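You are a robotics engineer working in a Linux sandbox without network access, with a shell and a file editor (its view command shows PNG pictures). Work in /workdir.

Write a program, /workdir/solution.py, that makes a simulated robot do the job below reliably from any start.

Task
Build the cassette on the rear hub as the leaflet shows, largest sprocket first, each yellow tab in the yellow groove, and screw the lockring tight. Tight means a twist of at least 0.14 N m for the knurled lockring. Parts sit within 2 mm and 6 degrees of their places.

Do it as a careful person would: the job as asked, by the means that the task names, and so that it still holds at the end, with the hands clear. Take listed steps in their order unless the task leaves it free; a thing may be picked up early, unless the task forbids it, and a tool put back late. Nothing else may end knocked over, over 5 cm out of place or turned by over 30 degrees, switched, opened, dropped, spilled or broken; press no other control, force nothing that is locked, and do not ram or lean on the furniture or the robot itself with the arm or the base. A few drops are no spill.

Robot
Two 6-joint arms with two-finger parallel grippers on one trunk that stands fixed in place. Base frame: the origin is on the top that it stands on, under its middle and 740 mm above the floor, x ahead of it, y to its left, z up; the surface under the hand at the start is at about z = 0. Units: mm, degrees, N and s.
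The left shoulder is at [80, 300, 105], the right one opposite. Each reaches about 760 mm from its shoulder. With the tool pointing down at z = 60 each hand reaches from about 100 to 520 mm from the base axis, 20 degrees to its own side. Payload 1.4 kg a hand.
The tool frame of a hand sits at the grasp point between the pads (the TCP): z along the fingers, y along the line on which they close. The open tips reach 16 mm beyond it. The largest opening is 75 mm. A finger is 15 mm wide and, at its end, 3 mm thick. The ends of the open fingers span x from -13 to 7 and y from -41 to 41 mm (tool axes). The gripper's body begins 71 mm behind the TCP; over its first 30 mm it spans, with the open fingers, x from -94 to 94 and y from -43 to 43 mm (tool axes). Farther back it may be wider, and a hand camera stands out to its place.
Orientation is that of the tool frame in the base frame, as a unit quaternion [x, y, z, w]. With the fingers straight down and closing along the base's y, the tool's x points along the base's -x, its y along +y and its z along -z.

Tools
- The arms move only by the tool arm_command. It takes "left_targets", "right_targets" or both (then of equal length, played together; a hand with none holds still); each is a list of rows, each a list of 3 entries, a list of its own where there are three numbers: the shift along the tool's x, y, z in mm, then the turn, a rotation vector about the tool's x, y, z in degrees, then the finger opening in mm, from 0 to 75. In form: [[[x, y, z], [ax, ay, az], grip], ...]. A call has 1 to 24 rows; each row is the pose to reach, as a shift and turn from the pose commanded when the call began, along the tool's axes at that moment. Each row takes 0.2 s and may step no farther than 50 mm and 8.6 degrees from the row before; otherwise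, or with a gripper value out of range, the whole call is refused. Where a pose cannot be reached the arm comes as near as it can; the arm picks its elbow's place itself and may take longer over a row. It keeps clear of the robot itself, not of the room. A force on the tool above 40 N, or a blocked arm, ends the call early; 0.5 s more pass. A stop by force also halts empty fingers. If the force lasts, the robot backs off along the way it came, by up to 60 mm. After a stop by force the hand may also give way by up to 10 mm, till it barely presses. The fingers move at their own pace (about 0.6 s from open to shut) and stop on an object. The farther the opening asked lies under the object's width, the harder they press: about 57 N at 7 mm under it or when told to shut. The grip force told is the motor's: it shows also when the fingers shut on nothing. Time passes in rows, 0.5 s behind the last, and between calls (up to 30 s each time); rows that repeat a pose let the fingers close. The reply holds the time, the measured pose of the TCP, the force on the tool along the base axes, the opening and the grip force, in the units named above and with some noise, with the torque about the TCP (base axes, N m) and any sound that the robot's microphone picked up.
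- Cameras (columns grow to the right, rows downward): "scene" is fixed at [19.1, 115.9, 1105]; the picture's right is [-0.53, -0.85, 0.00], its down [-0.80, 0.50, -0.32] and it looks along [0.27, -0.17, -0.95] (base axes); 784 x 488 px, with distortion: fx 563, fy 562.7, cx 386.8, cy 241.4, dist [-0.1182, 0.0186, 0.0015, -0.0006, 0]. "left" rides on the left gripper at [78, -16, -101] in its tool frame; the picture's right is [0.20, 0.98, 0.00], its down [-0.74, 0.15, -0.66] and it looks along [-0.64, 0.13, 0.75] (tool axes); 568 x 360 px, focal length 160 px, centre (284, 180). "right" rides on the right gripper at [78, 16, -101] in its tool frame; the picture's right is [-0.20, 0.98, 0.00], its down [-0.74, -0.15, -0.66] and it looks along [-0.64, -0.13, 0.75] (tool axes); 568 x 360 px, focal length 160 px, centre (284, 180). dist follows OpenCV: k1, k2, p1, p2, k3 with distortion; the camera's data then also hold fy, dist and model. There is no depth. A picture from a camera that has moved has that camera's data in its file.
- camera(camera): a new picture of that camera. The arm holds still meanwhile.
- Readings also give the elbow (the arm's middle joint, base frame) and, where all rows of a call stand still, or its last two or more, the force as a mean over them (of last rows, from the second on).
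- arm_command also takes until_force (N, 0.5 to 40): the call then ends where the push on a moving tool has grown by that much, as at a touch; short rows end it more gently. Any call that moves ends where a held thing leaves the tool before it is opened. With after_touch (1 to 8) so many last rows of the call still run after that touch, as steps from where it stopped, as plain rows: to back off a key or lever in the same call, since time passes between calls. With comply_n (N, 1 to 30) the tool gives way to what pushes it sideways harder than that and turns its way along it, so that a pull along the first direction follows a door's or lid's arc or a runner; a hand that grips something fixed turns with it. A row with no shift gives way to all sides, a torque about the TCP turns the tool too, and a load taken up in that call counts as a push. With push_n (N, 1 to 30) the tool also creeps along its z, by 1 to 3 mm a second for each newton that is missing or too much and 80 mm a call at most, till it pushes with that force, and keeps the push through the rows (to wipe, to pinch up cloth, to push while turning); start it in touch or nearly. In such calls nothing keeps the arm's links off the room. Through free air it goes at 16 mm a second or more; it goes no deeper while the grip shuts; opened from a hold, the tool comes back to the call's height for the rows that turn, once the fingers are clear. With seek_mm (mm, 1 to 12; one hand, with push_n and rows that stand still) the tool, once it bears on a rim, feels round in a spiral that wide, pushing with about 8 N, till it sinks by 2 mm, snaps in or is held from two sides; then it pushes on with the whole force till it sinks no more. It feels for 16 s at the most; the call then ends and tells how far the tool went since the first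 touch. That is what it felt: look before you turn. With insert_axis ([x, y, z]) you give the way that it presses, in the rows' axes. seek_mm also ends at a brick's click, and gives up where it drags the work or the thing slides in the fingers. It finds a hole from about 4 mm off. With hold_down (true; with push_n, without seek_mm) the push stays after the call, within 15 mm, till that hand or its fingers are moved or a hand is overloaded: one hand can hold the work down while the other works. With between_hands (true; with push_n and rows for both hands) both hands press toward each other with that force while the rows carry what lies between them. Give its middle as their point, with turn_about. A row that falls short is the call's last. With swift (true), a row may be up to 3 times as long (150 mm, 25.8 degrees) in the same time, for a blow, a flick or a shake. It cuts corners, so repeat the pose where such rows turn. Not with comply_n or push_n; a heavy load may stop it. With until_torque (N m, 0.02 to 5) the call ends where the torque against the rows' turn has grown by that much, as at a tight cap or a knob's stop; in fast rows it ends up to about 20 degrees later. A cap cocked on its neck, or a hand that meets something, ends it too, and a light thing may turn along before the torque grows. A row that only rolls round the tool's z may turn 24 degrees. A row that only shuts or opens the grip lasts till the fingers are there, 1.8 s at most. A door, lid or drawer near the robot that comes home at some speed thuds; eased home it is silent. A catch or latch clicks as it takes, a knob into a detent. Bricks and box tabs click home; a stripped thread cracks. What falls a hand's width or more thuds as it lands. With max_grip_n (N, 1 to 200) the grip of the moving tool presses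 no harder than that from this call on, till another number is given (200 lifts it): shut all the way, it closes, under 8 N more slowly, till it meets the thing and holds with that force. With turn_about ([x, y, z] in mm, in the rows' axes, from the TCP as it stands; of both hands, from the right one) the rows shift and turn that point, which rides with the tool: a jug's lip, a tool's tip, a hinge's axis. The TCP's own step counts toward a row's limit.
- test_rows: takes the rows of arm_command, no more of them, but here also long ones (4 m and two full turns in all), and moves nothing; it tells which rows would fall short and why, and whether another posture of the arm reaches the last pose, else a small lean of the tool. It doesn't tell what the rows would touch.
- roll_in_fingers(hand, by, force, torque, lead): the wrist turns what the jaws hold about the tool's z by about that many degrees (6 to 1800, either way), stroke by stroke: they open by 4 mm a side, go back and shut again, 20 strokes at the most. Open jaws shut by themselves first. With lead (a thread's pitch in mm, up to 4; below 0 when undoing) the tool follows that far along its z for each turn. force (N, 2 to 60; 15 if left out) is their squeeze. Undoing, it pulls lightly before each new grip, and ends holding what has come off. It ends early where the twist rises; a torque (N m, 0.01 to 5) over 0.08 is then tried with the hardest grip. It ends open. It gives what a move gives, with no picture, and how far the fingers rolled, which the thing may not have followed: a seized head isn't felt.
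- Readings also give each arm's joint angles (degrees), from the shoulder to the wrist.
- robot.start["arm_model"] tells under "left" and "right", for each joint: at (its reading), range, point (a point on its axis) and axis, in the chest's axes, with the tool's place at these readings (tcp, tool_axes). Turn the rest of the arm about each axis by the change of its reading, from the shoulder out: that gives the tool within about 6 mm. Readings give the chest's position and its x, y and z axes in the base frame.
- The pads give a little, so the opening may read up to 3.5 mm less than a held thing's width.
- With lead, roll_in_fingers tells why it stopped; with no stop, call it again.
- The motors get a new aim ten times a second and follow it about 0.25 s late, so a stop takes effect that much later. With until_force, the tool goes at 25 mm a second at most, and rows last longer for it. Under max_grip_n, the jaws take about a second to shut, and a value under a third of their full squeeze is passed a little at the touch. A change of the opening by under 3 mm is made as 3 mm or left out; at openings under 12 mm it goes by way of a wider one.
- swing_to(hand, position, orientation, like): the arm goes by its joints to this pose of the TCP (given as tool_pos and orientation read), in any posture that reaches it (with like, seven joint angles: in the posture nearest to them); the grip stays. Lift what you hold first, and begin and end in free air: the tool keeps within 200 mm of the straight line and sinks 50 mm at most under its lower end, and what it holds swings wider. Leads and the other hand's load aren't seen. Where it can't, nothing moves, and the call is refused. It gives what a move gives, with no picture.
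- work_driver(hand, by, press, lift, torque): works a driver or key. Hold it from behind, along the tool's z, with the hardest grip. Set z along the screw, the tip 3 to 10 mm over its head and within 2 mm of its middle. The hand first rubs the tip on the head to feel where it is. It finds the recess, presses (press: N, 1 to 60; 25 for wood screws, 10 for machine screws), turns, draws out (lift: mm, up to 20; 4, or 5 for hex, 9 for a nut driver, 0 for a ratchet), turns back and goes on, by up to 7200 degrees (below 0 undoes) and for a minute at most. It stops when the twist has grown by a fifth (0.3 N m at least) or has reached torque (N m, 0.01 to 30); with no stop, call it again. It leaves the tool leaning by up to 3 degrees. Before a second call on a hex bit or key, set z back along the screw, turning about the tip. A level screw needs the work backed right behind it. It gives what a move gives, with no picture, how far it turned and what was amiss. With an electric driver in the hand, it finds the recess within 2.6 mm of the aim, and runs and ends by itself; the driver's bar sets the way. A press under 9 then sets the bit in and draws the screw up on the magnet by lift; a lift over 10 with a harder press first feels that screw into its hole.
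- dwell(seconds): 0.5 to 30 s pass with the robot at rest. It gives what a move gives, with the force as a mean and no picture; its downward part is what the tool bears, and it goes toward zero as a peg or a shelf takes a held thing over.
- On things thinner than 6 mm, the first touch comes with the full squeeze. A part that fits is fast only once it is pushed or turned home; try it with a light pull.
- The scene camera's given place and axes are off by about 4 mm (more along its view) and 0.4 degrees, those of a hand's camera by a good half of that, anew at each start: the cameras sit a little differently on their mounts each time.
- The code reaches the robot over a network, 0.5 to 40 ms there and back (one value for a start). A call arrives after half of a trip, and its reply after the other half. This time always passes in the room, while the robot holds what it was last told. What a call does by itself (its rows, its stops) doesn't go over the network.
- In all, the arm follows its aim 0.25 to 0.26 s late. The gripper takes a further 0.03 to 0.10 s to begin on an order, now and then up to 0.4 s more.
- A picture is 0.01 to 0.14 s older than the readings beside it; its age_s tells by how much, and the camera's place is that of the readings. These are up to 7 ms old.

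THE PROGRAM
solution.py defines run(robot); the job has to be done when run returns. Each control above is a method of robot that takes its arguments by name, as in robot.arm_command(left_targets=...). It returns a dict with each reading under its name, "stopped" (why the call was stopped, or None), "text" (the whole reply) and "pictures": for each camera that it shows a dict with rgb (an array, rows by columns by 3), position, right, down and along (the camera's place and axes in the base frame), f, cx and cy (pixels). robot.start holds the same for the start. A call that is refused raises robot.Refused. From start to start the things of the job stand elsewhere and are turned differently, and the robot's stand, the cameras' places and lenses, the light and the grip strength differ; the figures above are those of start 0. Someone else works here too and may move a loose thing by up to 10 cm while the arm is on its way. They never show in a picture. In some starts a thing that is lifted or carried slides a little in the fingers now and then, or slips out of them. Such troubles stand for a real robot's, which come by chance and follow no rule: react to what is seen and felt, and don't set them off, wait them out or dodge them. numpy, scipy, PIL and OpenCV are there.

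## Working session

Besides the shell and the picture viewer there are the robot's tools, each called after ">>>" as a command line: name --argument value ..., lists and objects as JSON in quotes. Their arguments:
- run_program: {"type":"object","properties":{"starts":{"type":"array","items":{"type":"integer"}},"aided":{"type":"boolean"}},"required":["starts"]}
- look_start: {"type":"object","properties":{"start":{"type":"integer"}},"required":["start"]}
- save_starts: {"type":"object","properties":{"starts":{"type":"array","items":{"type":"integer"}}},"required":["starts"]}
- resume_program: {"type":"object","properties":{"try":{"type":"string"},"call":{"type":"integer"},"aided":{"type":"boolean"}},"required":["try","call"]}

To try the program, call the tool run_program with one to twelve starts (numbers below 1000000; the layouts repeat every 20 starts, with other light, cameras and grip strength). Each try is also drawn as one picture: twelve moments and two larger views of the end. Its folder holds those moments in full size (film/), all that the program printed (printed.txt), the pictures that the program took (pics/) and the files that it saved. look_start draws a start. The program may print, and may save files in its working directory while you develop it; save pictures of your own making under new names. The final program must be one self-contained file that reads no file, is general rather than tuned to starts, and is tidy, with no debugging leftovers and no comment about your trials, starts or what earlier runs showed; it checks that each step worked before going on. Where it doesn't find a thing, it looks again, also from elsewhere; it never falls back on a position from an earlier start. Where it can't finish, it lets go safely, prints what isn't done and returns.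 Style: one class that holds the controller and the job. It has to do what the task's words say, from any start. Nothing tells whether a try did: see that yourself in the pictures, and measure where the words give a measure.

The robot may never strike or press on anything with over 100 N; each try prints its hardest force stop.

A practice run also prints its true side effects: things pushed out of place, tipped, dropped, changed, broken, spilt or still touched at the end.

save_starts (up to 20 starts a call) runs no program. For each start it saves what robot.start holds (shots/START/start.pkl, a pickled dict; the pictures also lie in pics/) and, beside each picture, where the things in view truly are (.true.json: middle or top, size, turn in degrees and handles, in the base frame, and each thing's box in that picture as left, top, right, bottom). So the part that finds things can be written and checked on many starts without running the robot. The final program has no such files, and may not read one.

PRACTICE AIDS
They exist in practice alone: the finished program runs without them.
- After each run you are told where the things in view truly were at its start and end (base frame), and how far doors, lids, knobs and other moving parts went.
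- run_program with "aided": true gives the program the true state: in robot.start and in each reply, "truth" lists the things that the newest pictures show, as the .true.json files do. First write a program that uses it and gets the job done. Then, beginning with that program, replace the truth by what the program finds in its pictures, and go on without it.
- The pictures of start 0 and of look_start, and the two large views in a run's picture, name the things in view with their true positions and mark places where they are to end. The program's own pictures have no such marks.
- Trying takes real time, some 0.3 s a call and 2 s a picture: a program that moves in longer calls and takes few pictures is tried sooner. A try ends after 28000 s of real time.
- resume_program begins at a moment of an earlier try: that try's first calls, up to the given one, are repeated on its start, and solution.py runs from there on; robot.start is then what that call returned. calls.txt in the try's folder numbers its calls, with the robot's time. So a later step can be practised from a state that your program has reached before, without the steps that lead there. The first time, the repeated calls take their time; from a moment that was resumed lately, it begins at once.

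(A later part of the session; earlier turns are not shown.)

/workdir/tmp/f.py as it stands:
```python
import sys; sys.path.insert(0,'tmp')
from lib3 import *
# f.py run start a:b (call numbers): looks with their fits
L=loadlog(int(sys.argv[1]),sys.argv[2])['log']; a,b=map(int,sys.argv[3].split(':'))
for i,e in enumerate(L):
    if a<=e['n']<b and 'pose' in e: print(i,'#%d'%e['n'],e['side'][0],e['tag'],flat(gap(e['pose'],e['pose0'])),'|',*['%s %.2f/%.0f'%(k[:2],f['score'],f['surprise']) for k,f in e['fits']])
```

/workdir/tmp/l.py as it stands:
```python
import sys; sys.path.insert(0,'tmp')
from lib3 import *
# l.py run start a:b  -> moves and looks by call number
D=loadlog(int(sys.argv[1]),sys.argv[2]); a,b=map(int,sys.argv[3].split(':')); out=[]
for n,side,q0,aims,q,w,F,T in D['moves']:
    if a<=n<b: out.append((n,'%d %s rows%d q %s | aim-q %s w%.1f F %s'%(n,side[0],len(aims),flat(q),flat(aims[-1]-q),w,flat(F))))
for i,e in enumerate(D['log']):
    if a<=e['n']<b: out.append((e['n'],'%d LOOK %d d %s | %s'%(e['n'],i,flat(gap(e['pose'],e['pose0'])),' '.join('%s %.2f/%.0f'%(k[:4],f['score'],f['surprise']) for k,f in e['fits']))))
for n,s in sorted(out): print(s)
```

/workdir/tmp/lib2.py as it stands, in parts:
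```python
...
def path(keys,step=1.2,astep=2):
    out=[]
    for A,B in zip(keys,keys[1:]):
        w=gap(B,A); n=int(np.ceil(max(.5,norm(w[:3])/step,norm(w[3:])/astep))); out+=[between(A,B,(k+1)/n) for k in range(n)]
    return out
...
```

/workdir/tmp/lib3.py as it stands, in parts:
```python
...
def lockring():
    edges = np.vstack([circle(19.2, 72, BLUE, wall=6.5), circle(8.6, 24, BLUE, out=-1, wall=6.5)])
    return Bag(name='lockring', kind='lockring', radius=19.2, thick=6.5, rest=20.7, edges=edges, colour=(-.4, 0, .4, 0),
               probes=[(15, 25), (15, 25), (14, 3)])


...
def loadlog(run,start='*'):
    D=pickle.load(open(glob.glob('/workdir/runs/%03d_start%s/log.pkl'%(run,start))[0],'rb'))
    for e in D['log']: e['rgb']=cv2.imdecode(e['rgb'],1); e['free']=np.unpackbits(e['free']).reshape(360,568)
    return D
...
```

```bash
cd /workdir; for r in 050_start0 050_start1 050_start2 050_start5 050_start6 050_start13 050_start18 050_start9 043_start4 043_start1 049_start4 048_start4; do echo $r $(ls --time-style=+%H:%M:%S -ltr runs/$r | grep -E 'ck_|solution.py|log.pkl' | awk '{print $7"@"$6}' | sed 's/ck_//;s/.pkl//'); done
```

```text
050_start0 solution.py@10:23:32 29@10:24:53 61@10:26:14 96@10:27:42 137@10:29:20 167@10:30:45 217@10:31:46 321@10:34:10 397@10:36:17 500@10:40:49 547@10:42:33 575@10:44:02 606@10:45:47 644@10:46:46 716@10:47:44 log@10:50:45
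050_start1 solution.py@10:23:24 37@10:25:05 70@10:26:24 99@10:27:39 136@10:29:18 167@10:30:53 205@10:32:20 237@10:33:35 340@10:40:30 376@10:41:13 412@10:41:56 log@10:42:25
050_start2 solution.py@10:23:30 37@10:25:10 76@10:26:35 141@10:29:44 184@10:31:22 227@10:33:07 259@10:34:16 287@10:35:59 324@10:37:37 364@10:39:23 409@10:41:29 443@10:43:02 log@10:45:04
050_start5 solution.py@10:25:48 32@10:26:57 63@10:28:13 101@10:29:53 150@10:31:32 179@10:32:44 203@10:33:35 228@10:34:17 251@10:35:00 log@10:36:02
050_start6 solution.py@10:25:31 29@10:26:36 48@10:27:07 79@10:28:27 112@10:29:54 154@10:32:00 187@10:33:19 211@10:33:57 229@10:34:24 269@10:35:36 log@10:36:47
050_start13 solution.py@10:22:44 28@10:24:12 log@10:29:17
050_start18 solution.py@10:25:50 32@10:27:01 60@10:28:12 96@10:29:35 148@10:32:08 182@10:33:31 213@10:34:43 257@10:37:12 334@10:41:12 413@10:45:40 448@10:46:53 476@10:47:38 509@10:48:37 538@10:49:27 567@10:50:16 635@10:52:43 663@10:53:39 log@10:54:39
050_start9 solution.py@10:25:50 37@10:27:21 81@10:29:26 117@10:30:52 159@10:32:25 192@10:33:46 227@10:34:42 254@10:36:05 287@10:37:33 log@10:40:04
043_start4 solution.py@07:44:21 0@07:45:11 1@07:45:56 2@07:46:51 3@07:47:45 4@07:48:51 5@07:49:46 6@07:50:51 7@07:52:51 8@07:53:52 9@07:54:51 10@07:55:46 11@07:56:42 12@07:57:44 13@07:59:31 14@08:00:36 15@08:01:45 log@08:03:10
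043_start1 solution.py@07:44:12 0@07:45:25 1@07:46:11 log@07:47:51
049_start4 solution.py@09:49:04 log@10:14:57
048_start4 solution.py@09:07:33 lock2@09:26:11 log@09:45:46
```

```bash
cd /workdir
python tmp/l.py 50 6 38:50 | cut -c1-170; python tmp/l.py 50 6 200:210 | cut -c1-170;  python tmp/l.py 50 6 219:228 | cut -c1-170; python tmp/l.py 50 9 314:324 | cut -c1-170; grep -h "left the tool" runs/0[34]*/printed.txt | cut -c1-200 | head -20
```

```text
38 l rows1 q 2.7 23.3 97.4 45.1 69.3 -52.8 | aim-q 0.0 0.1 -0.4 0.2 -0.1 0.0 w56.0 F 1.5 0.3 0.3
39 l rows6 q 2.7 23.4 97.4 45.3 69.3 -52.8 | aim-q 0.0 0.0 -0.3 -0.0 -0.1 0.1 w41.8 F 1.3 -0.4 0.3
40 LOOK 11 d 0.5 0.0 -0.2 0.0 0.0 -0.1 | 28-t 0.85/2 16-t 0.68/0 24-t 0.52/0
41 l rows4 q 2.7 23.2 95.1 48.1 69.2 -52.9 | aim-q 0.0 -1.4 -0.8 0.4 -0.1 0.2 w41.8 F -0.2 0.0 -2.1
43 l rows3 q 2.7 21.0 80.0 64.7 69.2 -52.9 | aim-q -0.0 0.0 -0.1 0.1 -0.0 -0.0 w33.0 F -0.7 -0.4 0.4
44 r rows3 q -31.2 -9.4 95.4 85.6 90.4 1.5 | aim-q -0.3 -0.5 0.1 -0.2 -0.2 -0.1 w75.0 F 0.1 -0.4 -1.6
45 l rows4 q 2.7 21.0 80.0 64.7 69.2 -52.9 | aim-q -0.0 0.0 -0.1 0.1 -0.0 -0.0 w74.8 F -0.8 0.3 -0.5
46 l rows14 q 11.1 24.8 81.5 72.9 90.0 3.8 | aim-q 0.3 0.7 0.4 -0.2 0.4 0.5 w74.8 F 0.6 -0.6 0.8
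47 LOOK 12 d 0.4 0.1 -0.4 0.0 -0.2 0.2 | 24-t 0.92/0 20-t 0.93/0 16-t 0.99/0 12-t 0.92/0 28-t 0.90/0
49 l rows14 q 2.8 21.4 88.5 56.1 69.7 -52.6 | aim-q -0.2 0.8 0.4 -0.3 -0.5 -0.2 w56.0 F -0.1 -0.2 0.3
200 l rows3 q 23.7 30.7 86.5 42.9 74.5 -34.8 | aim-q 0.2 0.0 -0.1 0.3 0.1 -0.6 w47.8 F -0.5 0.0 0.7
201 l rows1 q 23.6 30.7 86.4 42.9 74.3 -34.8 | aim-q 0.0 0.1 -0.2 -0.2 0.0 -0.0 w47.8 F -0.5 0.9 0.4
202 l rows6 q 23.6 30.6 86.6 42.7 74.4 -34.7 | aim-q -0.0 0.1 -0.3 0.1 -0.1 -0.2 w33.6 F -1.1 0.2 -0.3
203 LOOK 50 d 0.3 0.1 -0.2 -0.0 0.0 -0.2 | 24-t 0.90/0 12-t 0.77/1
204 l rows4 q 23.5 30.6 83.9 46.0 74.4 -34.7 | aim-q 0.0 -1.4 -0.3 0.0 -0.0 -0.1 w33.6 F -0.5 0.6 -1.6
206 l rows3 q 23.4 37.3 36.6 85.3 74.2 -34.7 | aim-q 0.0 -0.3 0.5 -0.4 0.1 0.1 w24.8 F 0.3 -0.3 1.0
207 r rows3 q -32.3 -12.0 96.6 85.7 89.1 0.9 | aim-q -0.2 0.1 0.6 -0.6 0.2 -0.1 w48.4 F 0.2 -0.4 1.5
208 l rows4 q 23.4 37.4 36.8 85.2 74.2 -34.6 | aim-q 0.0 -0.4 0.2 -0.3 0.1 0.1 w75.0 F 2.1 -1.5 1.3
209 l rows14 q 32.8 41.8 54.3 83.0 89.9 4.6 | aim-q -0.1 -1.5 0.6 -0.6 0.2 0.1 w75.0 F 1.8 -1.0 0.1
219 l rows1 q 22.6 32.8 83.2 44.3 73.3 -35.0 | aim-q -0.2 -0.4 0.0 -0.2 -0.1 -0.1 w48.0 F 0.0 0.5 -0.3
220 l rows6 q 22.5 32.8 83.2 44.4 73.3 -35.1 | aim-q -0.1 -0.4 0.1 -0.3 -0.0 0.1 w33.8 F 1.4 0.3 0.5
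221 LOOK 55 d 0.1 -0.1 -0.1 0.1 0.0 -0.1 | 24-t 0.86/1 12-t 0.79/0
222 l rows4 q 22.6 31.9 81.0 47.6 73.3 -35.2 | aim-q -0.2 -1.3 -0.5 -0.1 -0.2 0.1 w33.8 F 1.1 -0.3 -1.2
224 l rows3 q 36.0 40.5 31.8 85.8 73.9 -29.4 | aim-q 0.0 -1.2 0.6 -0.6 -0.1 0.2 w25.0 F 1.2 -0.5 1.3
225 r rows3 q -32.2 -11.9 96.6 85.8 89.0 1.0 | aim-q -0.1 0.2 0.1 -0.4 0.0 -0.0 w48.4 F 0.3 0.1 -2.0
226 l rows4 q 36.0 40.4 31.7 85.8 73.9 -29.3 | aim-q -0.0 -1.1 0.8 -0.7 -0.1 0.1 w74.8 F -0.7 0.8 -0.6
227 l rows12 q 43.0 37.6 33.0 85.8 78.9 -4.8 | aim-q 0.3 -0.7 -0.4 0.2 -0.4 0.2 w74.8 F 1.1 -1.1 0.7
314 r rows3 q 49.3 16.9 75.5 63.4 104.5 -31.3 | aim-q 0.1 -0.9 -0.2 -0.4 0.5 0.1 w29.7 F 1.9 1.5 -0.7
315 r rows1 q 49.4 16.7 75.7 63.1 104.7 -31.2 | aim-q 0.0 -0.1 0.1 -0.1 0.0 0.0 w29.7 F 0.8 1.8 -0.2
316 r rows3 q 49.4 16.7 76.4 63.1 104.4 -31.2 | aim-q 0.1 0.5 -0.4 0.2 -0.1 -0.2 w29.7 F 0.7 0.2 -0.1
317 r rows3 q 49.3 16.2 76.5 62.2 104.5 -31.3 | aim-q 0.1 -0.9 0.2 -0.4 0.1 -0.2 w29.7 F 1.6 1.8 0.3
318 r rows1 q 49.3 16.2 76.8 62.0 104.5 -31.3 | aim-q 0.1 -0.3 -0.0 -0.1 0.3 0.0 w29.7 F 1.3 0.9 1.1
319 r rows4 q 49.3 16.9 77.0 62.1 104.3 -31.3 | aim-q 0.1 0.5 0.2 -0.3 0.4 0.0 w29.7 F -0.5 -1.2 -0.2
320 r rows4 q 48.6 19.7 73.2 65.2 103.8 -31.2 | aim-q -0.9 0.2 0.1 -0.3 2.3 -0.9 w29.7 F -3.6 -1.3 -0.3
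322 l rows3 q -33.8 -13.1 97.8 85.6 86.6 0.1 | aim-q -0.3 -0.2 0.3 -0.3 -0.1 -0.2 w48.2 F 1.1 1.2 0.2
323 r rows6 q 47.7 22.3 62.0 73.7 105.0 -32.1 | aim-q -0.0 0.7 -0.7 0.6 0.1 0.2 w20.9 F -0.5 -0.8 -0.9
 gripped w39.6/40.5 -0.2 -0.1 -0.1 0.0 -0.7 -0.6;  STOP 141 stopped in row 6 (left hand): the held thing left the tool; the commanded pose is now the measured one
 gripped w39.9/43.0 3.3 -0.8 -2.8 -1.4 -0.1 -3.6;  STOP 37 stopped in row 4 (left hand): the held thing left the tool; the commanded pose is now the measured one
 gripped w39.9/43.0 4.4 -0.9 -3.3 -2.4 0.2 -3.5;  STOP 58 stopped in row 15 (left hand): the held thing left the tool; the commanded pose is now the measured one
 gripped w41.4/43.0 -0.7 -0.9 -0.0 -0.1 -0.0 -0.0;  STOP 50 stopped in row 3 (left hand): the held thing left the tool; the commanded pose is now the measured one
 gripped w33.8/34.9 0.4 1.7 -1.1 tips -1.3 -0.8;  STOP 183 stopped in row 2 (right hand): the held thing left the tool; the commanded pose is now the measured one
 gripped w25.6/26.9 -0.8 2.8 -2.2 tips -2.4 -2.4;  STOP 322 stopped in row 3 (left hand): the held thing left the tool; the commanded pose is now the measured one
 grip w-1.8 p1.6;  STOP 43 stopped in row 18 (left hand): the held thing left the tool; the commanded pose is now the measured one
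 grip w-0.6 p1.1; hooked 1.2 -0.4 -0.0 0.1 6.3 0.0 p-1.6;  STOP 77 stopped in row 4 (left hand): the held thing left the tool; the commanded pose is now the measured one
  STOP 746 stopped in row 13 (right hand): the held thing left the tool; the commanded pose is now the measured one
  STOP 754 stopped in row 11 (right hand): the held thing left the tool; the commanded pose is now the measured one
  STOP 774 stopped in row 13 (right hand): the held thing left the tool; the commanded pose is now the measured one
  STOP 854 stopped in row 12 (right hand): the held thing left the tool; the commanded pose is now the measured one
  STOP 859 stopped in row 11 (right hand): the held thing left the tool; the commanded pose is now the measured one
```

```bash
cd /workdir; cat > tmp/tr.py <<'E'
import sys; sys.path.insert(0,'tmp')
from lib3 import *
# tr.py run start name : true pose history of a thing
L=loadlog(int(sys.argv[1]),sys.argv[2])['log']; last=None
for i,e in enumerate(L):
    T=e['truth']; T=T.get('things',[]) if isinstance(T,dict) else T
    t=[(x['centre'],x['yaw'],x['tilt']) for x in T if x['name'].startswith(sys.argv[3])]
    if t and t!=last: print(i,e['n'],t); last=t
E
python tmp/tr.py 50 6 'twenty eight'; python tmp/tr.py 50 6 'twenty four'; python tmp/tr.py 50 9 'twenty two';python tmp/tr.py 50 0 'twenty four'; python tmp/tr.py 50 0 'twenty tooth'
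```

```text
0 4 [([425.0, 235.0, 17.0], -82.0, 0)]
11 40 [([426.0, 235.0, 17.0], -81.0, 0)]
12 47 [([428.0, 236.0, 17.0], -82.0, 0)]
16 61 [([429.0, 236.0, 17.0], -82.0, 0)]
17 65 [([347.0, -80.0, 159.0], -89.0, 19)]
18 68 [([346.0, -83.0, 150.0], -89.0, 20)]
19 75 [([350.0, -80.0, 142.0], -90.0, 5)]
20 78 [([350.0, -80.0, 106.0], -90.0, 0)]
0 4 [([435.0, 90.0, 17.0], -85.0, 0)]
51 210 [([445.0, 91.0, 17.0], -84.0, 0)]
55 221 [([445.0, 90.0, 17.0], -84.0, 0)]
56 228 [([413.0, 31.0, 14.0], -86.0, 5)]
60 259 [([419.0, 34.0, 15.0], -80.0, 6)]
62 268 [([418.0, 34.0, 15.0], -80.0, 5)]
66 281 [([419.0, 35.0, 15.0], -78.0, 5)]
67 285 [([345.0, -81.0, 164.0], -90.0, 23)]
69 289 [([447.0, 90.0, 47.0], -86.0, 15)]
0 4 [([438.0, -210.0, 17.0], -73.0, 0)]
74 303 [([440.0, -210.0, 17.0], -73.0, 0)]
75 307 [([348.0, -30.0, 165.0], -91.0, 20)]
76 310 [([346.0, -31.0, 150.0], -91.0, 20)]
77 326 [([353.0, -28.0, 141.0], -82.0, 11)]
0 4 [([435.0, 40.0, 17.0], -85.0, 0)]
43 196 [([432.0, 39.0, 17.0], -79.0, 0)]
53 245 [([433.0, 39.0, 19.0], -79.0, 0)]
54 247 [([433.0, 39.0, 17.0], -79.0, 0)]
57 293 [([433.0, 40.0, 17.0], -79.0, 0)]
59 317 [([434.0, 39.0, 17.0], -78.0, 0)]
63 340 [([434.0, 40.0, 17.0], -78.0, 0)]
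65 364 [([437.0, 41.0, 17.0], -74.0, 1)]
66 366 [([437.0, 41.0, 17.0], -74.0, 0)]
67 388 [([440.0, 43.0, 17.0], -70.0, 1)]
68 396 [([440.0, 44.0, 17.0], -70.0, 0)]
72 427 [([440.0, 44.0, 17.0], -71.0, 0)]
74 438 [([444.0, 48.0, 17.0], -79.0, 0)]
75 440 [([444.0, 48.0, 17.0], -80.0, 0)]
76 443 [([444.0, 48.0, 19.0], -78.0, 1)]
77 445 [([444.0, 48.0, 17.0], -78.0, 0)]
78 448 [([445.0, 50.0, 18.0], -79.0, 1)]
79 452 [([352.0, -124.0, 171.0], -92.0, 19)]
80 455 [([347.0, -129.0, 150.0], -92.0, 20)]
81 462 [([350.0, -129.0, 142.0], -90.0, 7)]
82 465 [([350.0, -130.0, 147.0], -92.0, 20)]
83 473 [([350.0, -129.0, 142.0], -90.0, 7)]
84 476 [([348.0, -130.0, 148.0], -92.0, 20)]
85 485 [([350.0, -129.0, 142.0], -90.0, 7)]
86 488 [([351.0, -128.0, 148.0], -92.0, 20)]
87 496 [([350.0, -130.0, 142.0], -90.0, 8)]
88 499 [([351.0, -130.0, 115.0], -90.0, 0)]
98 546 [([350.0, -130.0, 115.0], -90.0, 0)]
114 605 [([351.0, -130.0, 115.0], -90.0, 0)]
142 775 [([351.0, -131.0, 115.0], -90.0, 0)]
0 4 [([285.0, 200.0, 17.0], -99.0, 0)]
118 635 [([289.0, 191.0, 23.0], -102.0, 18)]
120 643 [([289.0, 193.0, 17.0], -102.0, 0)]
124 657 [([290.0, 193.0, 17.0], -103.0, 0)]
126 681 [([289.0, 193.0, 17.0], -103.0, 0)]
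128 694 [([289.0, 193.0, 18.0], -103.0, 0)]
129 696 [([289.0, 193.0, 17.0], -103.0, 0)]
131 715 [([289.0, 190.0, 17.0], -102.0, 0)]
135 736 [([288.0, 196.0, 17.0], -101.0, 0)]
136 740 [([348.0, -125.0, 169.0], -91.0, 19)]
137 743 [([346.0, -130.0, 150.0], -92.0, 20)]
138 753 [([350.0, -129.0, 142.0], -90.0, 6)]
139 756 [([353.0, -130.0, 149.0], -92.0, 20)]
140 764 [([350.0, -129.0, 142.0], -90.0, 6)]
141 767 [([348.0, -131.0, 149.0], -91.0, 20)]
142 775 [([350.0, -130.0, 142.0], -90.0, 5)]
143 778 [([351.0, -129.0, 149.0], -92.0, 20)]
144 787 [([354.0, -135.0, 139.0], -81.0, 26)]
```

```bash
cd /workdir; python tmp/f.py 50 1 236:345 | cut -c1-150; python tmp/tr.py 50 1 'rear hub'; python tmp/tr.py 50 1 'twenty two'
```

```text
57 #236 l rel spa -0.3 -0.0 -0.3 0.1 0.2 0.0 | 24 0.62/1 hu 0.99/0 28 0.94/0 22 0.68/0 lo 1.00/0 14 0.73/0
58 #241 r  0.5 -4.5 -0.2 0.7 -0.1 -0.5 | 22 0.97/1 14 0.88/0 lo 0.87/0
59 #243 r  -0.6 -0.1 -0.0 0.1 -0.0 -0.1 | 22 0.93/0 14 0.86/0 lo 0.74/2
60 #245 r  -0.1 0.1 0.1 0.0 0.0 0.0 | 22 0.92/1 14 0.88/1 lo 0.71/0
61 #248 r grip 22- -0.2 0.1 -0.2 0.0 -0.0 -0.1 | 22 0.95/4 14 0.88/1 lo 0.71/2
62 #252 r  -1.9 2.4 -0.8 -0.8 -0.3 0.4 | he 0.73/0 sl 0.72/0 24 0.78/0 28 0.89/0 16 0.84/1 hu 0.65/1
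63 #255 r  0.7 -0.7 0.1 -0.2 -0.1 -0.2 | he 0.80/0 sl 0.80/0 24 0.78/1 hu 1.00/1 28 0.95/0 16 0.81/0
64 #263 r  -2.1 7.3 3.8 2.4 -0.6 1.2 | he 0.79/0 sl 0.79/0 24 0.65/15 hu 0.14/0 28 0.14/0 16 0.32/0
65 #266 r  1.1 -0.8 -1.3 0.1 -0.1 -1.0 | he 0.81/0 sl 0.81/0 24 0.60/4 28 0.21/0 16 0.30/0 hu 0.13/0
66 #292 r  -1.4 1.0 1.7 1.2 0.3 -0.2 | he 0.79/0 sl 0.79/0 24 0.65/3 hu 0.16/0 28 0.07/0
67 #295 r  0.7 -2.2 0.4 0.4 0.2 -0.7 | he 0.81/1 sl 0.81/0 24 0.59/3 28 0.19/0 16 0.29/11 hu -0.05/0
68 #321 r  -0.7 5.1 -1.5 0.4 -0.2 0.5 | he 0.73/33 sl 0.85/4 24 0.66/2 hu 0.29/2 28 0.13/0
69 #324 r  0.1 -0.9 1.0 -0.2 -0.5 -0.6 | he 0.78/1 sl 0.78/0 24 0.58/1 hu 0.11/1 28 0.21/0 sp 0.10/2
70 #336 r  0.2 0.6 -5.6 -3.8 -0.1 -1.3 | 24 0.82/14 hu 1.00/8 12 0.49/1 20 0.36/3 28 0.93/1 16 0.35/2
71 #339 r  -0.1 -4.5 0.3 0.0 0.5 2.0 | 14 0.98/18 24 0.19/11 28 0.84/6 18 1.00/9 22 0.69/0
72 #342 r  0.5 -4.4 3.3 -0.4 -0.5 0.2 | 22 0.65/9 24 0.53/21 28 0.78/2 sp 0.14/1
73 #344 r  0.7 -0.4 -1.5 -0.2 -0.2 0.3 | 22 0.59/5
0 4 [([438.0, -210.0, 17.0], -73.0, 0)]
61 248 [([437.0, -208.0, 17.0], -75.0, 0)]
62 252 [([348.0, -29.0, 169.0], -91.0, 20)]
63 255 [([347.0, -33.0, 150.0], -91.0, 20)]
64 263 [([350.0, -30.0, 142.0], -91.0, 7)]
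65 266 [([350.0, -30.0, 143.0], -92.0, 20)]
66 292 [([350.0, -31.0, 143.0], -90.0, 7)]
67 295 [([350.0, -30.0, 143.0], -92.0, 22)]
68 321 [([349.0, -43.0, 143.0], -88.0, 6)]
69 324 [([347.0, -43.0, 149.0], -89.0, 22)]
70 336 [([438.0, -79.0, 17.0], -113.0, 9)]
75 368 [([440.0, -82.0, 17.0], -111.0, 9)]
87 424 [([443.0, -84.0, 17.0], -111.0, 9)]
```

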